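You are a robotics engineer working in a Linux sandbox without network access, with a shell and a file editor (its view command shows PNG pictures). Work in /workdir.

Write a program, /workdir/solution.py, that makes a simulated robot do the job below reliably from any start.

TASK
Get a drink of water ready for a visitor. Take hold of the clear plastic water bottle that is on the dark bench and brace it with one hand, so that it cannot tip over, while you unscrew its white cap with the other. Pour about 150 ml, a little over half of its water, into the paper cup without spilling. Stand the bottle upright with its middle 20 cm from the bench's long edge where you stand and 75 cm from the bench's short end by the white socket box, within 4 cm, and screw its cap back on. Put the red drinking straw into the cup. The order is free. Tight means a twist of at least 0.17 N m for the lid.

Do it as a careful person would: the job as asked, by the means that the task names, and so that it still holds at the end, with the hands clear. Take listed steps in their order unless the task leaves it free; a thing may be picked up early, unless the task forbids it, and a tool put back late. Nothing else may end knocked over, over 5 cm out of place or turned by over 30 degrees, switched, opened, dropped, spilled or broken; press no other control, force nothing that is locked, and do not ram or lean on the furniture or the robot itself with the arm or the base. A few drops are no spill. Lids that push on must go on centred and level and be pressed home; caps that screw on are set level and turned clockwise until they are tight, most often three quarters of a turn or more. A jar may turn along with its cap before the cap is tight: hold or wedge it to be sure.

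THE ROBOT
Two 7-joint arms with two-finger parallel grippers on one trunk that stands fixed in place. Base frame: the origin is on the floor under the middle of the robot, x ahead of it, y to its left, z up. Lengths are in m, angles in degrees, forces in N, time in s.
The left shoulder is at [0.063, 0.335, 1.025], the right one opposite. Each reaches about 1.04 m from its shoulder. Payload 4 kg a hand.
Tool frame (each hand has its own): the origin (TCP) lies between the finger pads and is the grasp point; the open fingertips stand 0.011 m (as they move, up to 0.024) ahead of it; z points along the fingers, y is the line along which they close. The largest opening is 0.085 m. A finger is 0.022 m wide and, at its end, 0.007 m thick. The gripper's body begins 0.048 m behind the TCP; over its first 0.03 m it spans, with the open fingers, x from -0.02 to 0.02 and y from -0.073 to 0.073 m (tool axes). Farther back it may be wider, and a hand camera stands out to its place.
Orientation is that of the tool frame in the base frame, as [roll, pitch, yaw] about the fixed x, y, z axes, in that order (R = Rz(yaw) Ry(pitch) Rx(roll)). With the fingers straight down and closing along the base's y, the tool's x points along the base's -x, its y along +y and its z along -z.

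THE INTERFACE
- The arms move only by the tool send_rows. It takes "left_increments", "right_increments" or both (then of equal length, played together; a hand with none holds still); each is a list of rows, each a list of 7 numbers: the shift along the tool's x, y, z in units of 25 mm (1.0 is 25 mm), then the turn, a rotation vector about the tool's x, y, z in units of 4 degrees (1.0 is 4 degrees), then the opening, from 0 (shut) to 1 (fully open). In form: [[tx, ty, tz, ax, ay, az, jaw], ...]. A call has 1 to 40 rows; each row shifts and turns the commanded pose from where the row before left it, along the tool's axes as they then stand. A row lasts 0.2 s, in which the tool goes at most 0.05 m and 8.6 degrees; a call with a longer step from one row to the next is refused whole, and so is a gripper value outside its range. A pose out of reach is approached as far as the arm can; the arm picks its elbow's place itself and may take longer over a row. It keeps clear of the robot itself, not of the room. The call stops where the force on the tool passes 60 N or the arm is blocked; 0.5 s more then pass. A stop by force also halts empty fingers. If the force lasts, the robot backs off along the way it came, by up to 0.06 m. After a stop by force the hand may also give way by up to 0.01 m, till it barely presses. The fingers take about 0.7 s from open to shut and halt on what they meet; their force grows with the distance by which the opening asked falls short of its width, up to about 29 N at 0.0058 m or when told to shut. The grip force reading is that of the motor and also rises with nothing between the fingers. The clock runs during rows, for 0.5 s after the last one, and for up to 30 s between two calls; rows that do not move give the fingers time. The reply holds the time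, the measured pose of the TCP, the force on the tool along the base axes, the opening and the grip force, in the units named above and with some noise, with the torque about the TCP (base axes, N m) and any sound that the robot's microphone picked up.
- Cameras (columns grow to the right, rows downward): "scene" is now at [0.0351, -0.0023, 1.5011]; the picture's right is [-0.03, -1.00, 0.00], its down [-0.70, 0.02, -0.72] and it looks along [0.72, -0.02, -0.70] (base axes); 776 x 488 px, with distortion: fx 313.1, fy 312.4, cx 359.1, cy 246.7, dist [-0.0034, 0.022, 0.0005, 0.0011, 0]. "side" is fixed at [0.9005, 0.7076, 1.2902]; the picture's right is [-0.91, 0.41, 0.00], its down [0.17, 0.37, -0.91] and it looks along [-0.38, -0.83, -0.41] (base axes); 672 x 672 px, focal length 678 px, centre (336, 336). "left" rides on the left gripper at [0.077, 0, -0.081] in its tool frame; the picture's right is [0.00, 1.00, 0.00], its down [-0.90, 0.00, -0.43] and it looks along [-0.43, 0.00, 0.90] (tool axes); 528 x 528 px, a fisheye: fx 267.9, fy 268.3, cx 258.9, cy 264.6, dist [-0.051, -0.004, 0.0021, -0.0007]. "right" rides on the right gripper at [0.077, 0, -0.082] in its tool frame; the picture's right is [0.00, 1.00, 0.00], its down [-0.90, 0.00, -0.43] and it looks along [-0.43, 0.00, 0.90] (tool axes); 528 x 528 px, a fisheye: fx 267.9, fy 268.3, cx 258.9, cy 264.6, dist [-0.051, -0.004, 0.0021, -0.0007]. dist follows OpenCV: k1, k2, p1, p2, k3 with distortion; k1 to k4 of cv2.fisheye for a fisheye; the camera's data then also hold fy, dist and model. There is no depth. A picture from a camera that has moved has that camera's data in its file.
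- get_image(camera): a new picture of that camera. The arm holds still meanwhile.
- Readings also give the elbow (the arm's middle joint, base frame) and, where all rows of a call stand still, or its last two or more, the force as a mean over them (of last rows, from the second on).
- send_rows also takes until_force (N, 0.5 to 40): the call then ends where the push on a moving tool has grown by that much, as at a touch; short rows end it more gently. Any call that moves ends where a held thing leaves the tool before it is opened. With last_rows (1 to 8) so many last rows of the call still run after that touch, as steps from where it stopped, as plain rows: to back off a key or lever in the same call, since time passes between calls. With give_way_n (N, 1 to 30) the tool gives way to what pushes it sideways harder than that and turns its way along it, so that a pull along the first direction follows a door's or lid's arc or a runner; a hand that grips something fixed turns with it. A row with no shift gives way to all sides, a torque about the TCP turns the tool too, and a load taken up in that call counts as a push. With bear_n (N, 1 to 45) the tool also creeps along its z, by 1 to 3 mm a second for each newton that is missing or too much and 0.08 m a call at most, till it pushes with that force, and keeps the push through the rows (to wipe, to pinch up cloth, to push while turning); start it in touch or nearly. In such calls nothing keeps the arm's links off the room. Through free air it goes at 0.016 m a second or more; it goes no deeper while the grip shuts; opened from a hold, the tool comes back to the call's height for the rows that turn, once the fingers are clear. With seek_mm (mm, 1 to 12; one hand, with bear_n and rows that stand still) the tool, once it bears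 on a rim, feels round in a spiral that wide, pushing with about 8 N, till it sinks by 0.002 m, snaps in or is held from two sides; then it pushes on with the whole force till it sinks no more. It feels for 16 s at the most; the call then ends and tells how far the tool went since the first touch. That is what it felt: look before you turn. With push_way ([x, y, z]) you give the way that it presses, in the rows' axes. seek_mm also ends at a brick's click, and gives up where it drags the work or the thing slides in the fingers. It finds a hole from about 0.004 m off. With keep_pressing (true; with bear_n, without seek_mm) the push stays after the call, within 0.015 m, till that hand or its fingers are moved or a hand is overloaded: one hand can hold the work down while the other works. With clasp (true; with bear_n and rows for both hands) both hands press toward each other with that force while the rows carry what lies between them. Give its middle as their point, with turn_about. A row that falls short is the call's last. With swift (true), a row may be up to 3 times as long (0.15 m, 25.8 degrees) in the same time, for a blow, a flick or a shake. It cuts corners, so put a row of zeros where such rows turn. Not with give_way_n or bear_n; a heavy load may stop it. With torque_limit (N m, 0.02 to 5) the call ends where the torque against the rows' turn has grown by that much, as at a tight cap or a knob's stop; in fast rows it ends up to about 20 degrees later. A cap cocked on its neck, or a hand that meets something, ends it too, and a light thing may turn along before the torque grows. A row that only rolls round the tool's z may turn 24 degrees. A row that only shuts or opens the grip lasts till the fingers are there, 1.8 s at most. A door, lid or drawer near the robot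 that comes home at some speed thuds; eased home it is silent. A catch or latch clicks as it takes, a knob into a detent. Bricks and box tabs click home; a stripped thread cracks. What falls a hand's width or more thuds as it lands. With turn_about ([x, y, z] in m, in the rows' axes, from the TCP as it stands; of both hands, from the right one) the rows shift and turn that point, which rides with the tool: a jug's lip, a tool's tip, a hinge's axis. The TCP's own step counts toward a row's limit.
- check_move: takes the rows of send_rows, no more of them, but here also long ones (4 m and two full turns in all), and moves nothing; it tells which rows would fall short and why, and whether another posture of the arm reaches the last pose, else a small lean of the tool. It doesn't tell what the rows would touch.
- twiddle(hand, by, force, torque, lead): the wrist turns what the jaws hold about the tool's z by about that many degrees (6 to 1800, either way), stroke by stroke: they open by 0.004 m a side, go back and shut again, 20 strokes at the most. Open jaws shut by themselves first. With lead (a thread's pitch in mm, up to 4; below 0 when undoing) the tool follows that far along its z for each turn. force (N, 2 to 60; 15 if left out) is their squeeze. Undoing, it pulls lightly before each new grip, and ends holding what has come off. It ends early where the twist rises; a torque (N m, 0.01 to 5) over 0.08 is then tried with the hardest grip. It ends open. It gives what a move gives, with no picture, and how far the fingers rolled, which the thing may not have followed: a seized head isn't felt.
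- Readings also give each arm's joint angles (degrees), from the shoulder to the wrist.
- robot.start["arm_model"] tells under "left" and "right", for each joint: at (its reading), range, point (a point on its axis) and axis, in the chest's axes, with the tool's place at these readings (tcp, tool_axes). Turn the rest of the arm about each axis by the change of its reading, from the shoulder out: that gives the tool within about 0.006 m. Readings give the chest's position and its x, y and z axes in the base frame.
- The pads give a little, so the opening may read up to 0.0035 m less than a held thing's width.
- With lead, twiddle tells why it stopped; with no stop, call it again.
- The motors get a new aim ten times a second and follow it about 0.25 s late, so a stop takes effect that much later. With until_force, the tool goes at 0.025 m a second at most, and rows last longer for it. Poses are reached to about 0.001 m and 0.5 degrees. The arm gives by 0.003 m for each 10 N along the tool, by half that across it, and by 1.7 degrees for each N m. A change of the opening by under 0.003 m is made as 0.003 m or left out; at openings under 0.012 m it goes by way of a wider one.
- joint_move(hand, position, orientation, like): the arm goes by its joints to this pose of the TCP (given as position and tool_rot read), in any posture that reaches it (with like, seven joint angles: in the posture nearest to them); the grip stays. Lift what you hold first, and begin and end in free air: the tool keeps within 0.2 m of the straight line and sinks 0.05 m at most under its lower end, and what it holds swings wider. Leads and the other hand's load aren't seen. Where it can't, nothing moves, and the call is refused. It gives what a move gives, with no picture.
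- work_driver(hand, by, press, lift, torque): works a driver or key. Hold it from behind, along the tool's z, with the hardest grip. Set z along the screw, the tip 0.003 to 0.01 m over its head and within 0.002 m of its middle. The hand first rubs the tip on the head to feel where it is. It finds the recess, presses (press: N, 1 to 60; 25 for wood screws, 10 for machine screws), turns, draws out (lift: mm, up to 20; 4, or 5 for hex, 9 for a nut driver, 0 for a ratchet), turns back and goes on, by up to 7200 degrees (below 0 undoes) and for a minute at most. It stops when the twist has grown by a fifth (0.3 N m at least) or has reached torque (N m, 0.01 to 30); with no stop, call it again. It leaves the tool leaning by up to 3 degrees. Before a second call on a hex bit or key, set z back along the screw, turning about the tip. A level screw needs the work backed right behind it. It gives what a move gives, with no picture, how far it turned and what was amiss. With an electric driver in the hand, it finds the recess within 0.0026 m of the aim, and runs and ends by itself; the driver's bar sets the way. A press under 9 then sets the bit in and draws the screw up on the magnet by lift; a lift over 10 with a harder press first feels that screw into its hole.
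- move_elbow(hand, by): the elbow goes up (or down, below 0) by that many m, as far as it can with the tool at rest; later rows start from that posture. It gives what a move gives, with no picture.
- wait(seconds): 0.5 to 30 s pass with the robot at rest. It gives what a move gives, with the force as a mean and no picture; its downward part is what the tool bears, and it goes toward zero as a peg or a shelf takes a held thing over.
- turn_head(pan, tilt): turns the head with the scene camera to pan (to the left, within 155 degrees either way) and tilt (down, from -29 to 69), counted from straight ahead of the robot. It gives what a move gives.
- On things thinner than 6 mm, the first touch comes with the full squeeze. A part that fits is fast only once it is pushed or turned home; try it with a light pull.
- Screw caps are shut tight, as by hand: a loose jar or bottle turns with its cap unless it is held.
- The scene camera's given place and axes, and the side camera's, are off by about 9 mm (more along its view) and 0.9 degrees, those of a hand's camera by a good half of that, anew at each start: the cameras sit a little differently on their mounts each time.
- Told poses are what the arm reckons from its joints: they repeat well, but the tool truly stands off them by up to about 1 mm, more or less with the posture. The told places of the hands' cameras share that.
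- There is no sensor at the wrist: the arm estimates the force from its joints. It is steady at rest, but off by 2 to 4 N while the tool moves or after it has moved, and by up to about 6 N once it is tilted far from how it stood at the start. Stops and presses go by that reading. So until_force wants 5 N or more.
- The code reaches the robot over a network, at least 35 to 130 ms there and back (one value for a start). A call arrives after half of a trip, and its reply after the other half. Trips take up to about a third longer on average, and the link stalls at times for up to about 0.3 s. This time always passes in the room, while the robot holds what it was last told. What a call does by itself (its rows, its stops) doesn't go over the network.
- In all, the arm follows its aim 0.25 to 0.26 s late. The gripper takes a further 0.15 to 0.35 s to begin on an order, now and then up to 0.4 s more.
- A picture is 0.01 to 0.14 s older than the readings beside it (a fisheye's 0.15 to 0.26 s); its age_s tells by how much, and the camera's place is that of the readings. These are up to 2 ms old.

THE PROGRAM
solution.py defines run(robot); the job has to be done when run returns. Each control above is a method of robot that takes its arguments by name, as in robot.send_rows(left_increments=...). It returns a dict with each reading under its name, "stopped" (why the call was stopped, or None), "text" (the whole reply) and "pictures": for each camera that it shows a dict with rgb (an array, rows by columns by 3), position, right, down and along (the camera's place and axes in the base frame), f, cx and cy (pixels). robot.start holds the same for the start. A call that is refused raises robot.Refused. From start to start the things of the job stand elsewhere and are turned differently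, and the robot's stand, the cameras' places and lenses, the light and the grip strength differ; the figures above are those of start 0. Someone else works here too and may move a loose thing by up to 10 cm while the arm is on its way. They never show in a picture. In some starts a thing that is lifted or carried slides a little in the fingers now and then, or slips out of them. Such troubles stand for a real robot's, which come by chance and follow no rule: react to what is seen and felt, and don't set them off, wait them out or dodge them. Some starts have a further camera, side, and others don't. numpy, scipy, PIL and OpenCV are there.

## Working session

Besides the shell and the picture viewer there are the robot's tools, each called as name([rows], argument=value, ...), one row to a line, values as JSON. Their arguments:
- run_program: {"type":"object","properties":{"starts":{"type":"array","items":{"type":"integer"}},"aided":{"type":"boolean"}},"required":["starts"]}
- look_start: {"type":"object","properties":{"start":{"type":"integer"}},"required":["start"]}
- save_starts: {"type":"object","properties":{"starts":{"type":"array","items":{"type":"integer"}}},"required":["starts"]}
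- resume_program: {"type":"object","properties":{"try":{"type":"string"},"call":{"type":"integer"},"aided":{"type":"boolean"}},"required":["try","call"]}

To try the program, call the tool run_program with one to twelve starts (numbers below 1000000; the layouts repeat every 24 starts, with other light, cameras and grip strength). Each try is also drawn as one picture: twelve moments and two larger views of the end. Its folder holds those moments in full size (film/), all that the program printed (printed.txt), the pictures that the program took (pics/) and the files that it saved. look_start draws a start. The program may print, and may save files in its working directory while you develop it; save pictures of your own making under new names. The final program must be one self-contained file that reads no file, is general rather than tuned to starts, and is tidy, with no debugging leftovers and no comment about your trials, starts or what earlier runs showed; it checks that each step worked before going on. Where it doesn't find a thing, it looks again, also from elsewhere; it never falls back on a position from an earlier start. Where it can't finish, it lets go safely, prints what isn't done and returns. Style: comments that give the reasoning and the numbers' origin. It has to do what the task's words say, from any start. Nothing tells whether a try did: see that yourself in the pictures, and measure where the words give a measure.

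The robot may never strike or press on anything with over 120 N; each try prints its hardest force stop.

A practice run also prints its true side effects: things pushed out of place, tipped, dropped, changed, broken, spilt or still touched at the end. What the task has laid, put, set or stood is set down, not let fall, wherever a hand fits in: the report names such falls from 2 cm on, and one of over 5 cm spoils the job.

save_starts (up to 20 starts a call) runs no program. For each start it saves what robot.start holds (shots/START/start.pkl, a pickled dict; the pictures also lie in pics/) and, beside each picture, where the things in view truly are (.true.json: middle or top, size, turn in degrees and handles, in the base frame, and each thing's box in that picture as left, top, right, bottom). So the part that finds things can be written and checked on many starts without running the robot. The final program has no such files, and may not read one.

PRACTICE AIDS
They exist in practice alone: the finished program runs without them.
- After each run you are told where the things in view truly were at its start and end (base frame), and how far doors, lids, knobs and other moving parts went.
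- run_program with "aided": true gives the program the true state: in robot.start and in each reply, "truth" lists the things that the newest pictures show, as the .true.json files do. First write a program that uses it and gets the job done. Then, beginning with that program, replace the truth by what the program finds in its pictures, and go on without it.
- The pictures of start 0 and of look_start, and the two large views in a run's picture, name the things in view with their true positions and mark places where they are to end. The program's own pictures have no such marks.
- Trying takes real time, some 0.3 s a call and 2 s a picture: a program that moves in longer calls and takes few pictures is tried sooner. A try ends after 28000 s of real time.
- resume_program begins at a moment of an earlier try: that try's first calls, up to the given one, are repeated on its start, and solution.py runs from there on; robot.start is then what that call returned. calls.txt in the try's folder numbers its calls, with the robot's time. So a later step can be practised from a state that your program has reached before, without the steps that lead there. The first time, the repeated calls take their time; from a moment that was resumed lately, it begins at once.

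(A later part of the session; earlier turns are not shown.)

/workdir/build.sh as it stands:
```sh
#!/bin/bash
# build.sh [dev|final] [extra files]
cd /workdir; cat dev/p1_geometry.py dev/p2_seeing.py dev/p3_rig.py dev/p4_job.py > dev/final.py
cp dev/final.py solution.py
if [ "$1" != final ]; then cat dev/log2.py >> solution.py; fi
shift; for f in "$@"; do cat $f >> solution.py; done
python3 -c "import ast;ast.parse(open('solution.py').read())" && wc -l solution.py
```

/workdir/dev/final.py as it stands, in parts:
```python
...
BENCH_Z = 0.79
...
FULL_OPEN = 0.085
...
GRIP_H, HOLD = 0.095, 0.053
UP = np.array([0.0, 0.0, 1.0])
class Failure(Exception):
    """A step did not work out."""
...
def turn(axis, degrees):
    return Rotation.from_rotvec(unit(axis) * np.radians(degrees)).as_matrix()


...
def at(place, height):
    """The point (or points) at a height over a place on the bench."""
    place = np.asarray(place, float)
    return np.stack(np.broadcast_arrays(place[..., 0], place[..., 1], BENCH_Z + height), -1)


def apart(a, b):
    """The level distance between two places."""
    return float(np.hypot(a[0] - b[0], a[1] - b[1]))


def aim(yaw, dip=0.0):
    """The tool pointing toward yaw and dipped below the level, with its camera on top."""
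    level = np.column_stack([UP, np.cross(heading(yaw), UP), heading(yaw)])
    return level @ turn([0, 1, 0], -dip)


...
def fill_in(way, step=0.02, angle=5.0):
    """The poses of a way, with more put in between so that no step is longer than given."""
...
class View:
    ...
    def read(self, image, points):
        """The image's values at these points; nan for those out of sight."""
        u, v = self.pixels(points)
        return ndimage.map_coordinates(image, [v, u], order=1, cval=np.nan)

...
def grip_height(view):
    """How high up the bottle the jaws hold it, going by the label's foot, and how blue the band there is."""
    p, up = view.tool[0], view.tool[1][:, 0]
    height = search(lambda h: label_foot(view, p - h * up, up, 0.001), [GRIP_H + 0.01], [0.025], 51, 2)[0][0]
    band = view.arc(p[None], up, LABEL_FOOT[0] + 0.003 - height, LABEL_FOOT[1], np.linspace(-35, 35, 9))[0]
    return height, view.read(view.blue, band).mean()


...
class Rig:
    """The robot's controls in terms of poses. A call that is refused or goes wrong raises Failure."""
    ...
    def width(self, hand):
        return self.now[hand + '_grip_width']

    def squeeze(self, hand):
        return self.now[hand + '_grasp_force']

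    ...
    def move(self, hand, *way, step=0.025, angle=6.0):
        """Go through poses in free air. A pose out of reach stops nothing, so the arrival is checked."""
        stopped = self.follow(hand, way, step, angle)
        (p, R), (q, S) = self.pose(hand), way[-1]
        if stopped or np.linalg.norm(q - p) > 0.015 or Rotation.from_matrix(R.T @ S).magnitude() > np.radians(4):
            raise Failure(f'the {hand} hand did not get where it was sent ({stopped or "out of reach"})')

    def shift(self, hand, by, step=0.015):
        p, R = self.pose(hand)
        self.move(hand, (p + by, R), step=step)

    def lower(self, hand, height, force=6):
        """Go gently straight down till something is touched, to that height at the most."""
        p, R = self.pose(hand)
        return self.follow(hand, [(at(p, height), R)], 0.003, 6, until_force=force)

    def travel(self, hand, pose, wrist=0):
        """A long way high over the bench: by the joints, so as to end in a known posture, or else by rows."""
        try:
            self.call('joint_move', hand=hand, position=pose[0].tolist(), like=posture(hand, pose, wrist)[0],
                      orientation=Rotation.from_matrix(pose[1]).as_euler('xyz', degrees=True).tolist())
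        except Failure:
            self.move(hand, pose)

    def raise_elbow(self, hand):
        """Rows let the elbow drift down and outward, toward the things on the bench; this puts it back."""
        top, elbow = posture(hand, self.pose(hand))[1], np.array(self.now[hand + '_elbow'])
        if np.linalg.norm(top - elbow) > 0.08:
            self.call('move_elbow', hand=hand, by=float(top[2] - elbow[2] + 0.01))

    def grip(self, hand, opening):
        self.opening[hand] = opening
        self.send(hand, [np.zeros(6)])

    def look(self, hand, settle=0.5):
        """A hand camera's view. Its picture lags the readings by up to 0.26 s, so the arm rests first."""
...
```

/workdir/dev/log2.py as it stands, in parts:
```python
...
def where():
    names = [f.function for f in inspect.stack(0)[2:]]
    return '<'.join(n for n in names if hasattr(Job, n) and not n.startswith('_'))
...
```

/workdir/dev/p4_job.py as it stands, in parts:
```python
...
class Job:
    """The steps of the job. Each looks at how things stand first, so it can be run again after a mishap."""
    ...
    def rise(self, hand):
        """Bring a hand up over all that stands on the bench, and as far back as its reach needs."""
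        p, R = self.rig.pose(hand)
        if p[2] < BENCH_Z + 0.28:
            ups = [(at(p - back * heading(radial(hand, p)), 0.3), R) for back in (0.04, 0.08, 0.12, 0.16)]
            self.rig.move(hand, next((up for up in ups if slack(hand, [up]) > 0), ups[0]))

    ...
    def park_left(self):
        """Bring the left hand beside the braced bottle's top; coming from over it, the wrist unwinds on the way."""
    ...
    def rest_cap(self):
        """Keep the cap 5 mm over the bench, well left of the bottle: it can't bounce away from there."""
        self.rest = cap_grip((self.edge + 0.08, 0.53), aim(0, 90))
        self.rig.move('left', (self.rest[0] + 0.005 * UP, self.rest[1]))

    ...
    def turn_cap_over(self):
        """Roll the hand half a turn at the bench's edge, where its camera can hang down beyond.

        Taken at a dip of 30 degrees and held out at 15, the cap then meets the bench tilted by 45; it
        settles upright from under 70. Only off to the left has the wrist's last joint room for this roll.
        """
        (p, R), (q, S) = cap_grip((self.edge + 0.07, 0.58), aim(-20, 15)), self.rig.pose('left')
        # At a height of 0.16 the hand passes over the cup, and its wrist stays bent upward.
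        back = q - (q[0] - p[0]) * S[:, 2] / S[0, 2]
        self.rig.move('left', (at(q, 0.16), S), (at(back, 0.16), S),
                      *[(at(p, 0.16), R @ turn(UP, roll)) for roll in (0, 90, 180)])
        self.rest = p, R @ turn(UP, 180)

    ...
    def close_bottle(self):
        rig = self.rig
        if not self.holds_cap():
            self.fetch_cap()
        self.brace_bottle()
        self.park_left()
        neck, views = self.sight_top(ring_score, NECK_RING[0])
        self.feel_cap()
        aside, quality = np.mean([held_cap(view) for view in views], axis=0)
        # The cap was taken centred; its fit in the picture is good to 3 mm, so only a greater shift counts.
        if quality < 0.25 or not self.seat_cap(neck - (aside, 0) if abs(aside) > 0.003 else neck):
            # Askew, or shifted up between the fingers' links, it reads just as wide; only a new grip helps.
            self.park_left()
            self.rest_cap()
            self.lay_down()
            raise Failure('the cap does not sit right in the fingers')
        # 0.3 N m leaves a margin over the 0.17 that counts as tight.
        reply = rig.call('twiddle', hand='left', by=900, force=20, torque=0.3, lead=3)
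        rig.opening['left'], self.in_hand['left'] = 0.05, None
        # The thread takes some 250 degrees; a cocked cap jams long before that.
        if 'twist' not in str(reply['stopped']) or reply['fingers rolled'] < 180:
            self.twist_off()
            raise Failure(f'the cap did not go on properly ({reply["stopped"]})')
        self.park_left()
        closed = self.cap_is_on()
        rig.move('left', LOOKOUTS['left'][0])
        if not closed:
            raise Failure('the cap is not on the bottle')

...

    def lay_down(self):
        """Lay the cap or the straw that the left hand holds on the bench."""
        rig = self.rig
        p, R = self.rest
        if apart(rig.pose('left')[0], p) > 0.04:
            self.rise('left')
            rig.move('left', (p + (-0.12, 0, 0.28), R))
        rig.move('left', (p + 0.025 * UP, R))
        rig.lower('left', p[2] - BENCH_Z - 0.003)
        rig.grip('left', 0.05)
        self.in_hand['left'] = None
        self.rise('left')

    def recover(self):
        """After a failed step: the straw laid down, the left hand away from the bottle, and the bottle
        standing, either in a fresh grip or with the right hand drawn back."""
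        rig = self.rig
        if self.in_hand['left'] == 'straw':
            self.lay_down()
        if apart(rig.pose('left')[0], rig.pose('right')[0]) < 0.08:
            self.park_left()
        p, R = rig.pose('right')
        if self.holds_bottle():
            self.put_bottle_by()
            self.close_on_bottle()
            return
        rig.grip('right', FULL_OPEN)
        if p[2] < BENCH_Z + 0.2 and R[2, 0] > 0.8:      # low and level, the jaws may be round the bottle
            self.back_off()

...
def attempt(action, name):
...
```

```bash
cd /workdir; sed -n '35,400p' runs/063_start104/log.txt | grep -v -E 'find_bottle|grip_height|find_cup|check_hold|take_bottle| carry | back_off | set_down |close_on_bottle' | sed -E 's/ q \[[^]]*\]//; s/tle\[[^]]*\]\/[0-9]* //; s/cup\[[^]]*\]\/[0-9]* //; s/raw\[[^]]*\]\/[0-9]* //' | cut -c1-210
```

```text
 43 pic 9 right stand_bottle<fetch_cap<close_bottle 
 44 270.6 joint l hunt [0.5203, 0.3297, 1.2004] F [1.9, 2.5, 0.8] w 0.0504 0.0 
 45 274.4 joint r hunt [0.5195, -0.2203, 1.2001] F [-0.2, 0.6, -1.9] w 0.0853 0.0 
 47 pic 10 left hunt<fetch_cap<close_bottle raw[0.71, 0.137, 0.793]/90
 49 pic 11 right hunt<fetch_cap<close_bottle raw[0.71, 0.137, 0.793]/90
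      > find_cap (([0.704 , 0.5573]), np.float32(0.62708014))
      > find_cap (([0.7027, 0.5627]), np.float32(0.22112554))
      > find_cap (([0.7033, 0.5593]), np.float32(0.63041097))
      > find_cap (([0.7033, 0.562 ]), np.float32(0.231502))
      > find_cap (([0.7033, 0.5593]), np.float32(0.63041097))
      > find_cap (([0.7033, 0.562 ]), np.float32(0.231502))
 50 278.2 send_ l fetch_cap [0.52, 0.33, 1.2] F [0.8, 2.1, 1.5] w 0.0504 0.0 
 51 283.1 send_ l fetch_cap [0.681, 0.552, 0.8655] F [-1.2, 1.1, 1.5] w 0.0504 0.0 
 53 pic 12 left fetch_cap<close_bottle 
      > find_top (([0.7032, 0.5563]), np.float32(0.7105705))
      > upside_down True
 54 287.1 send_ l fetch_cap [0.6903, 0.551, 0.8138] F [-0.1, 1.7, 2.1] w 0.0504 0.0 
 55 288.6 send_ l fetch_cap [0.6907, 0.5512, 0.8102] F [-0.9, 0.9, 2.1] w 0.0504 0.8 stopped in row 5 (left hand): the force on the tool changed by as much as was asked; the commanded pose now lies on the row's
 56 289.4 send_ l fetch_cap [0.6906, 0.5513, 0.812] F [-1.6, 0.4, 0.8] w 0.0504 0.0 
 57 290.8 send_ l fetch_cap [0.6905, 0.5511, 0.8121] F [-1.2, 0.4, 0.7] w 0.0313 42.6 
 58 291.9 send_ l fetch_cap [0.6908, 0.551, 0.8423] F [-0.1, 1.2, -0.6] w 0.0313 42.6 
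 59 297.1 send_ l turn_cap_over [0.6736, 0.5857, 0.9493] F [0.6, 1.5, 0.5] w 0.0313 42.7 
 60 301.6 send_ l turn_cap_over [0.6745, 0.5853, 0.9497] F [-0.1, 0.4, 0.2] w 0.0313 42.3 left hand out of reach, approached as far as the arm can: row 19 (row 19: joint 7 at its end (1 is at the shoulder); sho
 61 302.4 send_ r recover [0.5199, -0.22, 1.2001] F [-1.0, -0.8, -3.2] w 0.0853 0.0 
 93 343.9 send_ l park_left [0.6702, 0.5056, 1.0007] F [-0.4, 2.8, 1.0] w 0.0 35.0 heard: thud | stopped in row 15 (left hand): the held thing left the tool; the commanded pose is now the measured one
114 pic 26 right stand_bottle<fetch_cap<close_bottle 
115 370.5 send_ l rise [0.6317, 0.4946, 1.0901] F [0.8, 1.6, -0.4] w 0.0 33.7 
116 377.2 joint l hunt [0.5203, 0.33, 1.1996] F [0.1, 1.6, -1.4] w 0.0 34.6 
117 381.0 joint r hunt [0.5196, -0.2207, 1.2006] F [-0.9, -0.1, -1.1] w 0.0853 0.1 
119 pic 27 left hunt<fetch_cap<close_bottle raw[0.71, 0.137, 0.793]/90
121 pic 28 right hunt<fetch_cap<close_bottle raw[0.71, 0.137, 0.793]/90
      > find_cap (([0.7173, 0.5293]), np.float32(0.5955003))
      > find_cap (([0.7133, 0.5333]), np.float32(0.32161635))
      > find_cap (([0.718, 0.53 ]), np.float32(0.59550214))
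      > find_cap (([0.714 , 0.5327]), np.float32(0.314884))
      > find_cap (([0.718, 0.53 ]), np.float32(0.59550214))
      > find_cap (([0.714 , 0.5327]), np.float32(0.314884))
122 385.4 send_ l fetch_cap [0.5202, 0.3298, 1.1997] F [0.9, 1.2, -0.6] w 0.0504 0.0 
123 390.2 send_ l fetch_cap [0.6969, 0.5234, 0.8675] F [-1.1, -0.1, 0.4] w 0.0504 0.0 
125 pic 29 left fetch_cap<close_bottle 
      > find_top (([0.7175, 0.5269]), np.float32(0.7546952))
      > upside_down True
126 394.2 send_ l fetch_cap [0.7056, 0.5224, 0.8135] F [-1.0, 2.6, 1.7] w 0.0504 0.1 
127 395.8 send_ l fetch_cap [0.7054, 0.5228, 0.8099] F [-1.4, 1.8, 2.3] w 0.0504 0.5 stopped in row 5 (left hand): the force on the tool changed by as much as was asked; the commanded pose now lies on the row's
128 396.6 send_ l fetch_cap [0.7055, 0.5229, 0.812] F [-0.5, 2.1, 0.4] w 0.0504 0.0 
129 398.4 send_ l fetch_cap [0.7054, 0.5229, 0.8121] F [-0.7, 2.0, -0.1] w 0.0313 42.8 
130 399.6 send_ l fetch_cap [0.7049, 0.5226, 0.8418] F [-1.1, 1.9, 1.3] w 0.0313 42.3 
131 405.2 send_ l turn_cap_over [0.6742, 0.5859, 0.9503] F [0.1, 0.6, -0.4] w 0.0313 42.0 
132 410.2 send_ l turn_cap_over [0.6737, 0.5858, 0.9502] F [1.6, 1.9, -1.2] w 0.0313 42.5 
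133 412.0 send_ l lay_down [0.6733, 0.5852, 0.8249] F [0.0, 2.4, 1.3] w 0.0313 42.4 
134 414.4 send_ l lay_down [0.6737, 0.5859, 0.8066] F [0.5, 0.8, 2.9] w 0.0313 43.4 stopped in row 9 (left hand): the force on the tool changed by as much as was asked; the commanded pose now lies on the row's 
135 415.6 send_ l lay_down [0.6735, 0.5859, 0.8063] F [0.7, 0.9, 2.0] w 0.05 0.0 
136 418.6 send_ l rise [0.6364, 0.5709, 1.0904] F [-0.7, 1.0, -1.2] w 0.05 0.0 
138 pic 30 left lay_down<fetch_cap<close_bottle lid[0.684, 0.575, 0.796]/0
139 426.7 joint l hunt [0.5199, 0.3298, 1.2003] F [0.0, 2.6, -0.1] w 0.05 0.1 
140 427.6 joint r hunt [0.52, -0.2202, 1.2003] F [-2.0, -0.1, -1.0] w 0.0853 0.0 
142 pic 31 left hunt<fetch_cap<close_bottle raw[0.71, 0.137, 0.793]/90
144 pic 32 right hunt<fetch_cap<close_bottle raw[0.71, 0.137, 0.793]/90
      > find_cap (([0.6827, 0.5787]), np.float32(0.6781863))
      > find_cap (([0.6787, 0.5827]), np.float32(0.41283348))
      > find_cap (([0.6833, 0.578 ]), np.float32(0.6764489))
      > find_cap (([0.6793, 0.582 ]), np.float32(0.41999206))
      > find_cap (([0.6833, 0.578 ]), np.float32(0.6764489))
      > find_cap (([0.6793, 0.582 ]), np.float32(0.41999206))
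145 431.4 send_ l fetch_cap [0.5201, 0.33, 1.2001] F [0.1, 2.4, 0.0] w 0.05 0.0 
146 436.4 send_ l fetch_cap [0.6613, 0.5683, 0.8651] F [-1.4, 1.3, 1.2] w 0.05 0.0 
148 pic 33 left fetch_cap<close_bottle lid[0.684, 0.575, 0.796]/0
      > find_top (([0.6819, 0.5742]), np.float32(0.76251477))
      > upside_down False
149 440.4 send_ l fetch_cap [0.6817, 0.5745, 0.822] F [0.0, -0.2, 0.2] w 0.05 0.0 
150 442.0 send_ l fetch_cap [0.6823, 0.5745, 0.8111] F [-0.5, 0.9, 4.4] w 0.0504 0.3 
151 442.8 send_ l fetch_cap [0.6824, 0.5745, 0.8112] F [-0.3, 0.8, 3.3] w 0.05 0.3 
152 444.5 send_ l fetch_cap [0.683, 0.5738, 0.8137] F [-0.1, 0.6, 5.8] w 0.0313 42.9 
153 445.6 send_ l fetch_cap [0.6817, 0.574, 0.8398] F [0.6, 1.2, -2.6] w 0.0313 42.7 
154 447.0 send_ l rest_cap [0.698, 0.5307, 0.8171] F [-0.9, -0.2, 1.1] w 0.0313 42.7 
186 486.4 send_ l park_left [0.6674, 0.4602, 1.0289] F [0.0, 0.0, 0.2] w 0.0313 43.0 
187 489.4 send_ l sight_top [0.6869, 0.3958, 1.0288] F [-0.4, 1.5, 1.9] w 0.0313 43.0 
189 pic 43 left sight_top<close_bottle lid[0.687, 0.394, 1.011]/0
      > find_top (([0.6904, 0.3623]), np.float32(0.6202616))
190 495.8 send_ l sight_top [0.6874, 0.3249, 1.0291] F [-0.1, 2.5, 0.8] w 0.0313 43.3 
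192 pic 44 left sight_top<close_bottle lid[0.687, 0.326, 1.011]/0
      > find_top (([0.6907, 0.3585]), np.float32(0.62543476))
193 500.0 send_ l sight_top [0.6869, 0.3612, 1.0267] F [-1.1, -1.3, -0.2] w 0.0313 43.3 
      > held_cap ((0.002355555555555555), np.float32(0.5971266))
      > held_cap ((-0.0008666666666666679), np.float32(0.563061))
194 501.2 send_ l seat_cap [0.6844, 0.3597, 1.0186] F [-0.7, 0.1, 0.8] w 0.0313 42.6 
195 502.8 send_ l seat_cap [0.6841, 0.3596, 1.0116] F [-0.6, -0.7, 1.8] w 0.0313 42.7 stopped in row 5 (left hand): the force on the tool changed by as much as was asked; the commanded pose now lies on the row'
196 504.2 send_ l seat_cap [0.6902, 0.361, 1.019] F [-2.4, -0.9, -0.3] w 0.0313 43.2 
197 506.1 send_ l seat_cap [0.6902, 0.3606, 1.006] F [-0.9, -0.3, 1.6] w 0.0313 43.0 stopped in row 7 (left hand): the force on the tool changed by as much as was asked; the commanded pose now lies on the row's
198 535.3 twidd l close_bottle [0.6913, 0.3602, 1.0036] F [-0.7, -0.1, 0.1] w 0.0464 0.2 fingers rolled: 250.0 | strokes: 4 | stopped: the twist at the wrist rose to the torque asked for
199 536.4 send_ l park_left [0.6912, 0.3604, 1.0286] F [-0.8, 1.0, -1.2] w 0.0504 0.0 
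200 538.6 send_ l park_left [0.6689, 0.4405, 1.0294] F [-0.6, 1.4, 1.7] w 0.0504 0.0 
201 540.5 send_ l park_left [0.6667, 0.4593, 1.0298] F [-0.9, -0.6, 1.5] w 0.0504 0.0 
203 pic 45 left cap_is_on<close_bottle lid[0.69, 0.36, 0.989]/0
      > find_top (([0.6878, 0.358 ]), np.float32(0.619137))
      > find_top (([0.6687, 0.3768]), np.float32(0.16810915))
204 544.5 send_ l close_bottle [0.5194, 0.3298, 1.2001] F [-0.4, 2.5, 0.8] w 0.0504 0.1 
217 pic 48 right stand_bottle lid[0.826, 0.163, 0.989]/0
219 pic 49 left  lid[0.826, 0.163, 0.989]/0
```

```bash
cd /workdir; grep -E '^ ?(50|51|54|58|59|60|93|122|123|126|130|131|132|133) ' runs/063_start104/log.txt | cut -c1-420; grep -h 'turn_cap_over' runs/0[345]*/log.txt | cut -c1-200
```

```text
 50 278.2 send_ l fetch_cap [0.52, 0.33, 1.2] q [-8, -9, 1, 103, -19, 44, 28] F [0.8, 2.1, 1.5] w 0.0504 0.0 
 51 283.1 send_ l fetch_cap [0.681, 0.552, 0.8655] q [-16, 40, 6, 92, -12, 18, 10] F [-1.2, 1.1, 1.5] w 0.0504 0.0 
 54 287.1 send_ l fetch_cap [0.6903, 0.551, 0.8138] q [-27, 54, -10, 115, -4, -48, 10] F [-0.1, 1.7, 2.1] w 0.0504 0.0 
 58 291.9 send_ l fetch_cap [0.6908, 0.551, 0.8423] q [-26, 50, -10, 116, -4, -45, 10] F [-0.1, 1.2, -0.6] w 0.0313 42.6 
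 59 297.1 send_ l turn_cap_over [0.6736, 0.5857, 0.9493] q [-85, 96, -96, 97, 74, 23, 75] F [0.6, 1.5, 0.5] w 0.0313 42.7 
 60 301.6 send_ l turn_cap_over [0.6745, 0.5853, 0.9497] q [-79, 111, -117, 97, 93, 44, 175] F [-0.1, 0.4, 0.2] w 0.0313 42.3 left hand out of reach, approached as far as the arm can: row 19 (row 19: joint 7 at its end (1 is at the shoulder); short by 0.0 m and 4.0 degrees)
 93 343.9 send_ l park_left [0.6702, 0.5056, 1.0007] q [-40, 78, -113, 89, 118, 112, 16] F [-0.4, 2.8, 1.0] w 0.0 35.0 heard: thud | stopped in row 15 (left hand): the held thing left the tool; the commanded pose is now the measured one
122 385.4 send_ l fetch_cap [0.5202, 0.3298, 1.1997] q [-10, -9, -1, 103, -20, 45, 28] F [0.9, 1.2, -0.6] w 0.0504 0.0 
123 390.2 send_ l fetch_cap [0.6969, 0.5234, 0.8675] q [-14, 41, 4, 91, -10, 19, 8] F [-1.1, -0.1, 0.4] w 0.0504 0.0 
126 394.2 send_ l fetch_cap [0.7056, 0.5224, 0.8135] q [-23, 54, -9, 114, -4, -48, 10] F [-1.0, 2.6, 1.7] w 0.0504 0.1 
130 399.6 send_ l fetch_cap [0.7049, 0.5226, 0.8418] q [-23, 50, -9, 115, -4, -46, 10] F [-1.1, 1.9, 1.3] w 0.0313 42.3 
131 405.2 send_ l turn_cap_over [0.6742, 0.5859, 0.9503] q [-69, 56, -36, 97, 93, -40, 23] F [0.1, 0.6, -0.4] w 0.0313 42.0 
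132 410.2 send_ l turn_cap_over [0.6737, 0.5858, 0.9502] q [-71, 58, -40, 97, 95, -37, 150] F [1.6, 1.9, -1.2] w 0.0313 42.5 
133 412.0 send_ l lay_down [0.6733, 0.5852, 0.8249] q [-70, 74, -38, 94, 92, -38, 166] F [0.0, 2.4, 1.3] w 0.0313 42.4 
 38 178.1 send_ l turn_cap_over [0.667, 0.585, 1.0796] q [-85, 80, -99, 94, 56, 25, 23] F [-0.9, -3.2, -5.7] w 0.0316 24.6 
 39 179.8 send_ l turn_cap_over [0.667, 0.5851, 0.9758] q [-86, 89, -92, 98, 63, 19, 27] F [-1.0, -3.9, -5.3] w 0.0 20.2 heard: thud | stopped in row 5 (left hand): the held thing left the tool; the c
 57 217.3 joint l turn_cap_over [0.6671, 0.5855, 1.0802] q [-48, 36, 0, 95, 87, -63, -51] F [0.2, -2.4, -4.4] w 0.0312 24.8 
 58 225.3 send_ l turn_cap_over [0.6655, 0.5852, 0.95] q [-40, 50, 12, 100, 75, -74, 146] F [-1.7, -2.2, -4.8] w 0.0312 24.5 
 36 176.6 send_ l turn_cap_over [0.6659, 0.5859, 0.9507] q [-65, 54, -27, 98, 89, -48, 24] F [-1.4, -3.1, -4.3] w 0.0316 24.6 
 37 181.5 send_ l turn_cap_over [0.6657, 0.5857, 0.951] q [-64, 53, -26, 98, 88, -49, 150] F [-1.6, -3.6, -6.1] w 0.0316 24.9 
 57 220.5 send_ l turn_cap_over [0.6668, 0.5857, 0.9491] q [-71, 58, -39, 98, 95, -38, 24] F [-0.8, -2.4, -5.1] w 0.0312 24.8 
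 58 225.5 send_ l turn_cap_over [0.6669, 0.5853, 0.9496] q [-75, 60, -46, 98, 99, -33, 149] F [-2.8, -2.1, -4.4] w 0.0312 24.9 
166 271.1 send_ l turn_cap_over [0.6669, 0.5848, 0.9494] q [-59, 52, -18, 98, 86, -54, 24] F [-0.6, -2.4, -6.4] w 0.0316 24.8 
167 276.0 send_ l turn_cap_over [0.6667, 0.5848, 0.9501] q [-56, 51, -14, 99, 84, -57, 149] F [-0.1, -2.4, -5.2] w 0.0316 25.2 
```

```bash
cd /workdir; python3 - <<'EOF'
p='dev/p4_job.py'; s=open(p).read()
old='''        self.rig.move('left', (at(q, 0.16), S), (at(back, 0.16), S),
                      *[(at(p, 0.16), R @ turn(UP, roll)) for roll in (0, 90, 180)])
'''
new='''        way = [(at(q, 0.16), S), (at(back, 0.16), S), *[(at(p, 0.16), R @ turn(UP, roll)) for roll in (0, 90, 180)]]
        for pose in fill_in(way, 0.15, 25):     # an elbow that drifts outward uses up the last joint's room
            self.rig.move('left', pose)
            self.rig.raise_elbow('left')
'''
assert old in s; s=s.replace(old,new); open(p,'w').write(s)
EOF
cat > dev/x_rel.py <<'EOF'

CALS={'left':[[-0.0025,-0.0038,0.0119],[0.9798,0.9989,1.0221]],'right':[[0.0021,0.0029,-0.0066],[0.9867,0.9939,1.02]]}
def _run(robot):
    job=Job(robot); rig=job.rig
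    job.edge,job.end=0.618,-0.59; job.cup=np.array([0.693,-0.074])
    rig.cameras={h:[np.array(c) for c in CALS[h]] for h in CALS}
    rig.opening['left']=0.0; rig.opening['right']=HOLD
    def tell():
        TRUTH.pop('lid',None); rig.look('left'); t=TRUTH.get('lid')
        print(rig.opening['left'],rig.width('left'),rig.squeeze('left'),rig.pose('left')[0],t and (t['centre'],t['tilt']))
    tell()
    job.rest_cap(); rig.lower('left',0.019); tell()
    for w in (0.028,0.031,0.034,0.037,0.040,0.043,0.046,0.05):
        rig.grip('left',w); tell()
    rig.shift('left',0.05*UP); tell()
EOF
./build.sh dev dev/x_rel.py
```

```text
1408 solution.py
```

resume_program(try="059_start104", call=123, aided=true)

```text
start 104: the program ran to its end; ended at 237 s after 33 calls; force stops 0; side effects: water is still touched; picture: runs/064_start104/film.png
truly, at the start (base frame, m): water bottle middle [0.637, 0.039, 0.89], turned 71.0 degrees; paper cup middle [0.693, -0.074, 0.846], turned 175.0 degrees; demo bench top [0.99, 0.09, 0.79], turned -90.0 degrees; drinking straw middle [0.71, 0.137, 0.793], turned 0.0 degrees; lid middle [0.637, 0.039, 0.988], turned 71.0 degrees
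truly, at the end (base frame, m): water bottle middle [0.685, 0.364, 0.891], turned 131.0 degrees; paper cup middle [0.693, -0.074, 0.846], turned 175.0 degrees; demo bench top [0.99, 0.09, 0.79], turned -90.0 degrees; drinking straw middle [0.71, 0.137, 0.793], turned 0.0 degrees; lid middle [0.697, 0.529, 0.796], turned -45.0 degrees; folded cleaning cloth middle [0.95, 0.52, 0.8], turned -90.0 degrees; flag desk stand middle [0.93, 0.3, 0.806], turned -90.0 degrees; flag desk stand middle [0.925, 0.21, 0.806], turned -90.0 degrees; pin block middle [0.93, 0.08, 0.803], turned -90.0 degrees; bolt middle [1.065, 0.315, 0.803], turned 0.0 degrees; parts bin middle [1.065, 0.3, 0.822], turned -90.0 degrees; washer middle [1.09, 0.278, 0.795], turned 0.0 degrees; small american flag middle [1.078, 0.532, 1.081], turned 124.0 degrees
0.0 0.0313 43.3 [0.6599 0.4607 1.029 ] ([0.66, 0.46, 1.014], 0)
0.0 0.0313 42.6 [0.6978 0.5295 0.8136] ([0.698, 0.529, 0.799], 0)
0.028 0.0313 22.1 [0.698  0.5292 0.8138] ([0.698, 0.529, 0.799], 0)
0.031 0.0313 0.2 [0.698  0.5292 0.8139] ([0.697, 0.529, 0.796], 0)
0.034 0.0344 0.1 [0.698  0.5292 0.8139] ([0.697, 0.529, 0.796], 0)
0.037 0.0372 0.0 [0.698  0.5292 0.8139] ([0.697, 0.529, 0.796], 0)
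0.04 0.0403 0.2 [0.698  0.5292 0.8139] ([0.697, 0.529, 0.796], 0)
0.043 0.0433 0.1 [0.698  0.5292 0.8139] ([0.697, 0.529, 0.796], 0)
0.046 0.0464 0.2 [0.698  0.5291 0.8139] ([0.697, 0.529, 0.796], 0)
0.05 0.0504 0.1 [0.698  0.5292 0.8139] ([0.697, 0.529, 0.796], 0)
0.05 0.0504 0.1 [0.6982 0.5297 0.8631] ([0.697, 0.529, 0.796], 0)
```

resume_program(try="055_start104", call=123, aided=true)

```text
start 104: the program ran to its end; ended at 241 s after 33 calls; force stops 0; side effects: water is still touched; picture: runs/065_start104/film.png
truly, at the start (base frame, m): water bottle middle [0.637, 0.039, 0.89], turned 71.0 degrees; paper cup middle [0.693, -0.074, 0.846], turned 175.0 degrees; demo bench top [0.99, 0.09, 0.79], turned -90.0 degrees; drinking straw middle [0.71, 0.137, 0.793], turned 0.0 degrees; lid middle [0.637, 0.039, 0.988], turned 71.0 degrees
truly, at the end (base frame, m): water bottle middle [0.685, 0.364, 0.891], turned 131.0 degrees; paper cup middle [0.693, -0.074, 0.846], turned 175.0 degrees; demo bench top [0.99, 0.09, 0.79], turned -90.0 degrees; drinking straw middle [0.71, 0.137, 0.793], turned 0.0 degrees; lid middle [0.698, 0.529, 0.796], turned -49.0 degrees; folded cleaning cloth middle [0.95, 0.52, 0.8], turned -90.0 degrees; flag desk stand middle [0.93, 0.3, 0.806], turned -90.0 degrees; flag desk stand middle [0.925, 0.21, 0.806], turned -90.0 degrees; pin block middle [0.93, 0.08, 0.803], turned -90.0 degrees; bolt middle [1.065, 0.315, 0.803], turned 0.0 degrees; parts bin middle [1.065, 0.3, 0.822], turned -90.0 degrees; washer middle [1.09, 0.278, 0.795], turned 0.0 degrees; small american flag middle [1.078, 0.532, 1.081], turned 124.0 degrees
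0.0 0.0313 42.7 [0.6798 0.3966 1.0282] ([0.68, 0.396, 1.013], 0)
0.0 0.0313 43.3 [0.6972 0.5294 0.8138] ([0.697, 0.529, 0.802], 0)
0.028 0.0313 22.0 [0.6972 0.5294 0.8137] ([0.697, 0.529, 0.802], 0)
0.031 0.0313 0.0 [0.6972 0.5294 0.8138] ([0.698, 0.529, 0.796], 0)
0.034 0.034 0.2 [0.6972 0.5294 0.8138] ([0.698, 0.529, 0.796], 0)
0.037 0.0372 0.0 [0.6972 0.5294 0.8138] ([0.698, 0.529, 0.796], 0)
0.04 0.0399 0.0 [0.6972 0.5294 0.8138] ([0.698, 0.529, 0.796], 0)
0.043 0.0433 0.0 [0.6972 0.5294 0.8138] ([0.698, 0.529, 0.796], 0)
0.046 0.046 0.2 [0.6972 0.5294 0.8138] ([0.698, 0.529, 0.796], 0)
0.05 0.05 0.0 [0.6972 0.5294 0.8138] ([0.698, 0.529, 0.796], 0)
0.05 0.05 0.3 [0.6976 0.5294 0.863 ] ([0.698, 0.529, 0.796], 0)
```

resume_program(try="055_start104", call=125, aided=true)

```text
start 104: the program ran to its end; ended at 243 s after 33 calls; force stops 0; side effects: water is still touched; picture: runs/066_start104/film.png
truly, at the start (base frame, m): water bottle middle [0.637, 0.039, 0.89], turned 71.0 degrees; paper cup middle [0.693, -0.074, 0.846], turned 175.0 degrees; demo bench top [0.99, 0.09, 0.79], turned -90.0 degrees; drinking straw middle [0.71, 0.137, 0.793], turned 0.0 degrees; lid middle [0.637, 0.039, 0.988], turned 71.0 degrees
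truly, at the end (base frame, m): water bottle middle [0.685, 0.364, 0.891], turned 131.0 degrees; paper cup middle [0.693, -0.074, 0.846], turned 175.0 degrees; demo bench top [0.99, 0.09, 0.79], turned -90.0 degrees; drinking straw middle [0.71, 0.137, 0.793], turned 0.0 degrees; lid middle [0.697, 0.529, 0.796], turned -49.0 degrees; folded cleaning cloth middle [0.95, 0.52, 0.8], turned -90.0 degrees; flag desk stand middle [0.93, 0.3, 0.806], turned -90.0 degrees; flag desk stand middle [0.925, 0.21, 0.806], turned -90.0 degrees; pin block middle [0.93, 0.08, 0.803], turned -90.0 degrees; bolt middle [1.065, 0.315, 0.803], turned 0.0 degrees; parts bin middle [1.065, 0.3, 0.822], turned -90.0 degrees; washer middle [1.09, 0.278, 0.795], turned 0.0 degrees; small american flag middle [1.078, 0.532, 1.081], turned 124.0 degrees
0.0 0.0313 43.3 [0.6798 0.3967 1.0281] ([0.68, 0.396, 1.013], 0)
0.0 0.0313 43.3 [0.6973 0.5294 0.8137] ([0.697, 0.529, 0.803], 0)
0.028 0.0313 22.0 [0.6973 0.5294 0.8137] ([0.697, 0.529, 0.803], 0)
0.031 0.0313 0.0 [0.6973 0.5294 0.8137] ([0.697, 0.529, 0.796], 0)
0.034 0.034 0.2 [0.6973 0.5294 0.8137] ([0.697, 0.529, 0.796], 0)
0.037 0.0372 0.0 [0.6973 0.5294 0.8137] ([0.697, 0.529, 0.796], 0)
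0.04 0.0399 0.0 [0.6973 0.5294 0.8137] ([0.697, 0.529, 0.796], 0)
0.043 0.0433 0.0 [0.6973 0.5294 0.8137] ([0.697, 0.529, 0.796], 0)
0.046 0.046 0.1 [0.6973 0.5294 0.8137] ([0.697, 0.529, 0.796], 0)
0.05 0.05 0.1 [0.6973 0.5294 0.8137] ([0.697, 0.529, 0.796], 0)
0.05 0.05 0.1 [0.6973 0.5293 0.8634] ([0.697, 0.529, 0.796], 0)
```

resume_program(try="063_start104", call=127, aided=true)

```text
start 104: the program ran to its end; ended at 240 s after 33 calls; force stops 0; side effects: water is still touched; picture: runs/067_start104/film.png
truly, at the start (base frame, m): water bottle middle [0.637, 0.039, 0.89], turned 71.0 degrees; paper cup middle [0.693, -0.074, 0.846], turned 175.0 degrees; demo bench top [0.99, 0.09, 0.79], turned -90.0 degrees; drinking straw middle [0.71, 0.137, 0.793], turned 0.0 degrees; lid middle [0.637, 0.039, 0.988], turned 71.0 degrees
truly, at the end (base frame, m): water bottle middle [0.685, 0.364, 0.891], turned 131.0 degrees; paper cup middle [0.693, -0.074, 0.846], turned 175.0 degrees; demo bench top [0.99, 0.09, 0.79], turned -90.0 degrees; drinking straw middle [0.71, 0.137, 0.793], turned 0.0 degrees; lid middle [0.697, 0.529, 0.796], turned -46.0 degrees; folded cleaning cloth middle [0.95, 0.52, 0.8], turned -90.0 degrees; flag desk stand middle [0.93, 0.3, 0.806], turned -90.0 degrees; flag desk stand middle [0.925, 0.21, 0.806], turned -90.0 degrees; pin block middle [0.93, 0.08, 0.803], turned -90.0 degrees; bolt middle [1.065, 0.315, 0.803], turned 0.0 degrees; parts bin middle [1.065, 0.3, 0.822], turned -90.0 degrees; washer middle [1.09, 0.278, 0.795], turned 0.0 degrees; small american flag middle [1.078, 0.532, 1.081], turned 124.0 degrees
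0.0 0.0313 43.3 [0.6599 0.4607 1.0292] ([0.66, 0.46, 1.014], 0)
0.0 0.0313 43.1 [0.6982 0.5298 0.8135] ([0.698, 0.529, 0.799], 0)
0.028 0.0313 22.4 [0.6984 0.5294 0.8137] ([0.698, 0.529, 0.799], 0)
0.031 0.0313 0.0 [0.6984 0.5294 0.8137] ([0.697, 0.529, 0.796], 0)
0.034 0.0344 0.1 [0.6984 0.5294 0.8137] ([0.697, 0.529, 0.796], 0)
0.037 0.0372 0.0 [0.6984 0.5294 0.8137] ([0.697, 0.529, 0.796], 0)
0.04 0.0403 0.0 [0.6984 0.5294 0.8137] ([0.697, 0.529, 0.796], 0)
0.043 0.0433 0.1 [0.6984 0.5294 0.8137] ([0.697, 0.529, 0.796], 0)
0.046 0.0464 0.0 [0.6984 0.5294 0.8137] ([0.697, 0.529, 0.796], 0)
0.05 0.0504 0.1 [0.6984 0.5294 0.8137] ([0.697, 0.529, 0.796], 0)
0.05 0.0504 0.0 [0.698  0.5297 0.8631] ([0.697, 0.529, 0.796], 0)
```

```bash
cd /workdir; python3 - <<'EOF'
p='dev/x_rel.py'; s=open(p).read()
s=s.replace('''    tell()
    job.rest_cap()''','''    tell()
    if TRUTH['lid']['centre'][2]<rig.pose('left')[0][2]: return
    job.rest_cap()''').replace('(0.028,0.031,0.034,0.037,0.040,0.043,0.046,0.05)','(0.03,0.035,0.04,0.045,0.05,0.06,0.085)')
open(p,'w').write(s)
EOF
./build.sh dev dev/x_rel.py
```

```text
1409 solution.py
```

resume_program(try="063_start104", call=139, aided=true)

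```text
start 104: the program ran to its end; ended at 233 s after 2 calls; force stops 0; side effects: water is still touched; water/cap is still touched; picture: runs/068_start104/film.png
truly, at the start (base frame, m): water bottle middle [0.637, 0.039, 0.89], turned 71.0 degrees; paper cup middle [0.693, -0.074, 0.846], turned 175.0 degrees; demo bench top [0.99, 0.09, 0.79], turned -90.0 degrees; drinking straw middle [0.71, 0.137, 0.793], turned 0.0 degrees; lid middle [0.637, 0.039, 0.988], turned 71.0 degrees
truly, at the end (base frame, m): water bottle middle [0.685, 0.364, 0.891], turned 131.0 degrees; paper cup middle [0.693, -0.074, 0.846], turned 175.0 degrees; demo bench top [0.99, 0.09, 0.79], turned -90.0 degrees; drinking straw middle [0.71, 0.137, 0.793], turned 0.0 degrees; lid middle [0.699, 0.53, 0.809], turned -49.0 degrees; folded cleaning cloth middle [0.95, 0.52, 0.8], turned -90.0 degrees; flag desk stand middle [0.93, 0.3, 0.806], turned -90.0 degrees; flag desk stand middle [0.925, 0.21, 0.806], turned -90.0 degrees; pin block middle [0.93, 0.08, 0.803], turned -90.0 degrees; bolt middle [1.065, 0.315, 0.803], turned 0.0 degrees; parts bin middle [1.065, 0.3, 0.822], turned -90.0 degrees; washer middle [1.09, 0.278, 0.795], turned 0.0 degrees
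0.0 0.0313 43.3 [0.6987 0.5303 0.8178] ([0.699, 0.53, 0.809], 0)
```

resume_program(try="055_start104", call=128, aided=true)

```text
start 104: the program ran to its end; ended at 220 s after 2 calls; force stops 0; side effects: water is still touched; water/cap is still touched; picture: runs/069_start104/film.png
truly, at the start (base frame, m): water bottle middle [0.637, 0.039, 0.89], turned 71.0 degrees; paper cup middle [0.693, -0.074, 0.846], turned 175.0 degrees; demo bench top [0.99, 0.09, 0.79], turned -90.0 degrees; drinking straw middle [0.71, 0.137, 0.793], turned 0.0 degrees; lid middle [0.637, 0.039, 0.988], turned 71.0 degrees
truly, at the end (base frame, m): water bottle middle [0.685, 0.364, 0.891], turned 131.0 degrees; paper cup middle [0.693, -0.074, 0.846], turned 175.0 degrees; demo bench top [0.99, 0.09, 0.79], turned -90.0 degrees; drinking straw middle [0.71, 0.137, 0.793], turned 0.0 degrees; lid middle [0.678, 0.326, 1.015], turned 44.0 degrees; flag desk stand middle [0.93, 0.3, 0.806], turned -90.0 degrees; flag desk stand middle [0.925, 0.21, 0.806], turned -90.0 degrees; folded cleaning cloth middle [0.95, 0.52, 0.8], turned -90.0 degrees; locating pin middle [0.948, 0.107, 0.845], turned -90.0 degrees; nut middle [1.045, 0.278, 0.798], turned 0.0 degrees; pin block middle [0.93, 0.08, 0.803], turned -90.0 degrees; locating pin middle [0.948, 0.089, 0.845], turned -90.0 degrees; bolt middle [1.065, 0.315, 0.803], turned 0.0 degrees; locating pin middle [0.948, 0.071, 0.845], turned -90.0 degrees; parts bin middle [1.065, 0.3, 0.822], turned -90.0 degrees; locating pin middle [0.948, 0.053, 0.845], turned -90.0 degrees
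0.0 0.0313 43.3 [0.6784 0.326  1.0302] ([0.678, 0.326, 1.015], 0)
```

resume_program(try="059_start104", call=122, aided=true)

```text
start 104: the program ran to its end; ended at 210 s after 2 calls; force stops 0; side effects: water is still touched; water/cap is still touched; picture: runs/070_start104/film.png
truly, at the start (base frame, m): water bottle middle [0.637, 0.039, 0.89], turned 71.0 degrees; paper cup middle [0.693, -0.074, 0.846], turned 175.0 degrees; demo bench top [0.99, 0.09, 0.79], turned -90.0 degrees; drinking straw middle [0.71, 0.137, 0.793], turned 0.0 degrees; lid middle [0.637, 0.039, 0.988], turned 71.0 degrees
truly, at the end (base frame, m): water bottle middle [0.685, 0.364, 0.891], turned 131.0 degrees; paper cup middle [0.693, -0.074, 0.846], turned 175.0 degrees; demo bench top [0.99, 0.09, 0.79], turned -90.0 degrees; drinking straw middle [0.71, 0.137, 0.793], turned 0.0 degrees; lid middle [0.66, 0.46, 1.014], turned -45.0 degrees; flag desk stand middle [0.93, 0.3, 0.806], turned -90.0 degrees; flag desk stand middle [0.925, 0.21, 0.806], turned -90.0 degrees; folded cleaning cloth middle [0.95, 0.52, 0.8], turned -90.0 degrees; pin block middle [0.93, 0.08, 0.803], turned -90.0 degrees; bolt middle [1.065, 0.315, 0.803], turned 0.0 degrees; parts bin middle [1.065, 0.3, 0.822], turned -90.0 degrees; washer middle [1.09, 0.278, 0.795], turned 0.0 degrees; small american flag middle [1.078, 0.532, 1.081], turned 124.0 degrees
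0.0 0.0313 43.3 [0.6598 0.4606 1.0291] ([0.66, 0.46, 1.014], 0)
```

```bash
cd /workdir; python3 - <<'EOF'
p='dev/p4_job.py'; s=open(p).read()
old='''            # Askew, or shifted up between the fingers' links, it reads just as wide; only a new grip helps.
            self.park_left()
            self.rest_cap()
            self.lay_down()
            raise Failure('the cap does not sit right in the fingers')
'''
new='''            # Askew, or shifted up between the fingers' links, it reads just as wide; only a new grip helps.
            self.park_left()
            self.rest_cap()
            self.lay_down(openings=(0.03, 0.035, 0.04, 0.05, FULL_OPEN))
            raise Failure('the cap does not sit right in the fingers')
'''
assert old in s; s=s.replace(old,new)
old=s[s.index('    def lay_down(self):'):s.index('    def recover(self):')]
new='''    def lay_down(self, openings=(0.05,)):
        """Lay the cap or the straw that the left hand holds on the bench, opening the jaws by these stages."""
        rig = self.rig
        p, R = self.rest
        if apart(rig.pose('left')[0], p) > 0.04:
            self.rise('left')
            rig.move('left', (p + (-0.12, 0, 0.28), R))
        rig.move('left', (p + 0.025 * UP, R))
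        rig.lower('left', p[2] - BENCH_Z - 0.003)
        for opening in openings:
            rig.grip('left', opening)
        self.in_hand['left'] = None
        self.rise('left')

'''
s=s.replace(old,new); open(p,'w').write(s)
EOF
cat > dev/x_stage.py <<'EOF'

CALS={'left':[[-0.0025,-0.0038,0.0119],[0.9798,0.9989,1.0221]],'right':[[0.0021,0.0029,-0.0066],[0.9867,0.9939,1.02]]}
def _run(robot):
    job=Job(robot); rig=job.rig
    job.edge,job.end=0.618,-0.59; job.cup=np.array([0.693,-0.074]); job.straw=np.array([[0.71,0.25,0.7935],[0.71,0.025,0.7935]])
    rig.cameras={h:[np.array(c) for c in CALS[h]] for h in CALS}
    rig.opening['right']=HOLD; job.in_hand['right']='bottle'; job.bottle=rig.pose('right')[0][:2]; job.standing=True
    job.grip_reading=grip_height(rig.look('right'))
    rig.opening['left']=0.0; job.in_hand['left']='cap'; job.opened=True
    def tell(what):
        TRUTH.pop('lid',None); rig.look('left'); t=TRUTH.get('lid'); p,R=rig.pose('left')
        print(what,rig.width('left'),rig.squeeze('left'),t and (R.T@(t['centre']-p),t['centre'],t['tilt']))
    job.rise('left'); down=(np.array([0.66,0.5,1.08]),aim(0,90))
    up=(np.array([0.66,0.5,1.45]),aim(0,-88))
    rig.move('left',(np.array([0.75,0.5,1.2]),aim(0,10)),up); tell('up')
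    rig.grip('left',0.0325); tell('loose'); rig.grip('left',0.0); tell('shut')
    rig.move('left',(np.array([0.75,0.5,1.2]),aim(0,10)),down); rig.travel('left',down); tell('down')
    real=Rig.grip
    def grip(self,hand,opening):
        real(self,hand,opening)
        if where().startswith('lay_down'): tell('release %.3f'%opening)
    Rig.grip=grip
    for k in range(5):
        if attempt(job.close_bottle,'closing'): break
        attempt(job.recover,'recovering')
    tell('end')
EOF
./build.sh dev dev/x_stage.py
```

```text
1420 solution.py
```

resume_program(try="055_start104", call=121, aided=true)

```text
start 104: the program ran to its end; ended at 424 s after 135 calls; force stops 0; side effects: water is still touched; picture: runs/071_start104/film.png
truly, at the start (base frame, m): water bottle middle [0.637, 0.039, 0.89], turned 71.0 degrees; paper cup middle [0.693, -0.074, 0.846], turned 175.0 degrees; demo bench top [0.99, 0.09, 0.79], turned -90.0 degrees; drinking straw middle [0.71, 0.137, 0.793], turned 0.0 degrees; lid middle [0.637, 0.039, 0.988], turned 71.0 degrees
truly, at the end (base frame, m): water bottle middle [0.692, 0.36, 0.891], turned 128.0 degrees; paper cup middle [0.693, -0.074, 0.846], turned 175.0 degrees; demo bench top [0.99, 0.09, 0.79], turned -90.0 degrees; drinking straw middle [0.71, 0.137, 0.793], turned 0.0 degrees; lid middle [0.692, 0.36, 0.989], turned 16.0 degrees; flag desk stand middle [0.93, 0.3, 0.806], turned -90.0 degrees; flag desk stand middle [0.925, 0.21, 0.806], turned -90.0 degrees; folded cleaning cloth middle [0.95, 0.52, 0.8], turned -90.0 degrees; pin block middle [0.93, 0.08, 0.803], turned -90.0 degrees; bolt middle [1.065, 0.315, 0.803], turned 0.0 degrees; parts bin middle [1.065,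 0.3, 0.822], turned -90.0 degrees; washer middle [1.09, 0.278, 0.795], turned 0.0 degrees
truly, parts that move: kitchen scale tare button slides from 0 (shut) to 2 (open) mm: -0 at the start, -0 to -0 on the way, -0 at the end
up 0.0309 43.1 (array([-0.0003, -0.0003,  0.0081]), [0.66, 0.5, 1.459], 178)
loose 0.034 6.3 (array([-0.0015,  0.0006, -0.0318]), [0.66, 0.499, 1.419], 179)
shut 0.0344 28.1 (array([-0.0014,  0.0006, -0.0318]), [0.66, 0.499, 1.419], 179)
down 0.0344 25.5 (array([-0.0017,  0.0021, -0.0314]), [0.658, 0.498, 1.111], 1)
release 0.030 0.0336 10.0 (array([-0.0015,  0.0025, -0.0313]), [0.696, 0.527, 0.844], 1)
release 0.035 0.0349 0.0 (array([-0.0036,  0.0014,  0.0102]), [0.694, 0.528, 0.803], 33)
release 0.040 0.0399 0.0 (array([-0.0034,  0.0036,  0.0116]), [0.694, 0.526, 0.801], 18)
release 0.050 0.05 0.1 (array([-0.0034,  0.0045,  0.0166]), [0.694, 0.525, 0.796], 0)
release 0.085 0.0848 0.0 (array([-0.0034,  0.0045,  0.0166]), [0.694, 0.525, 0.796], 0)
While closing: the cap does not sit right in the fingers.
end 0.05 0.1 (array([-0.0323, -0.059 ,  0.265 ]), [0.692, 0.36, 0.989], 0)
```

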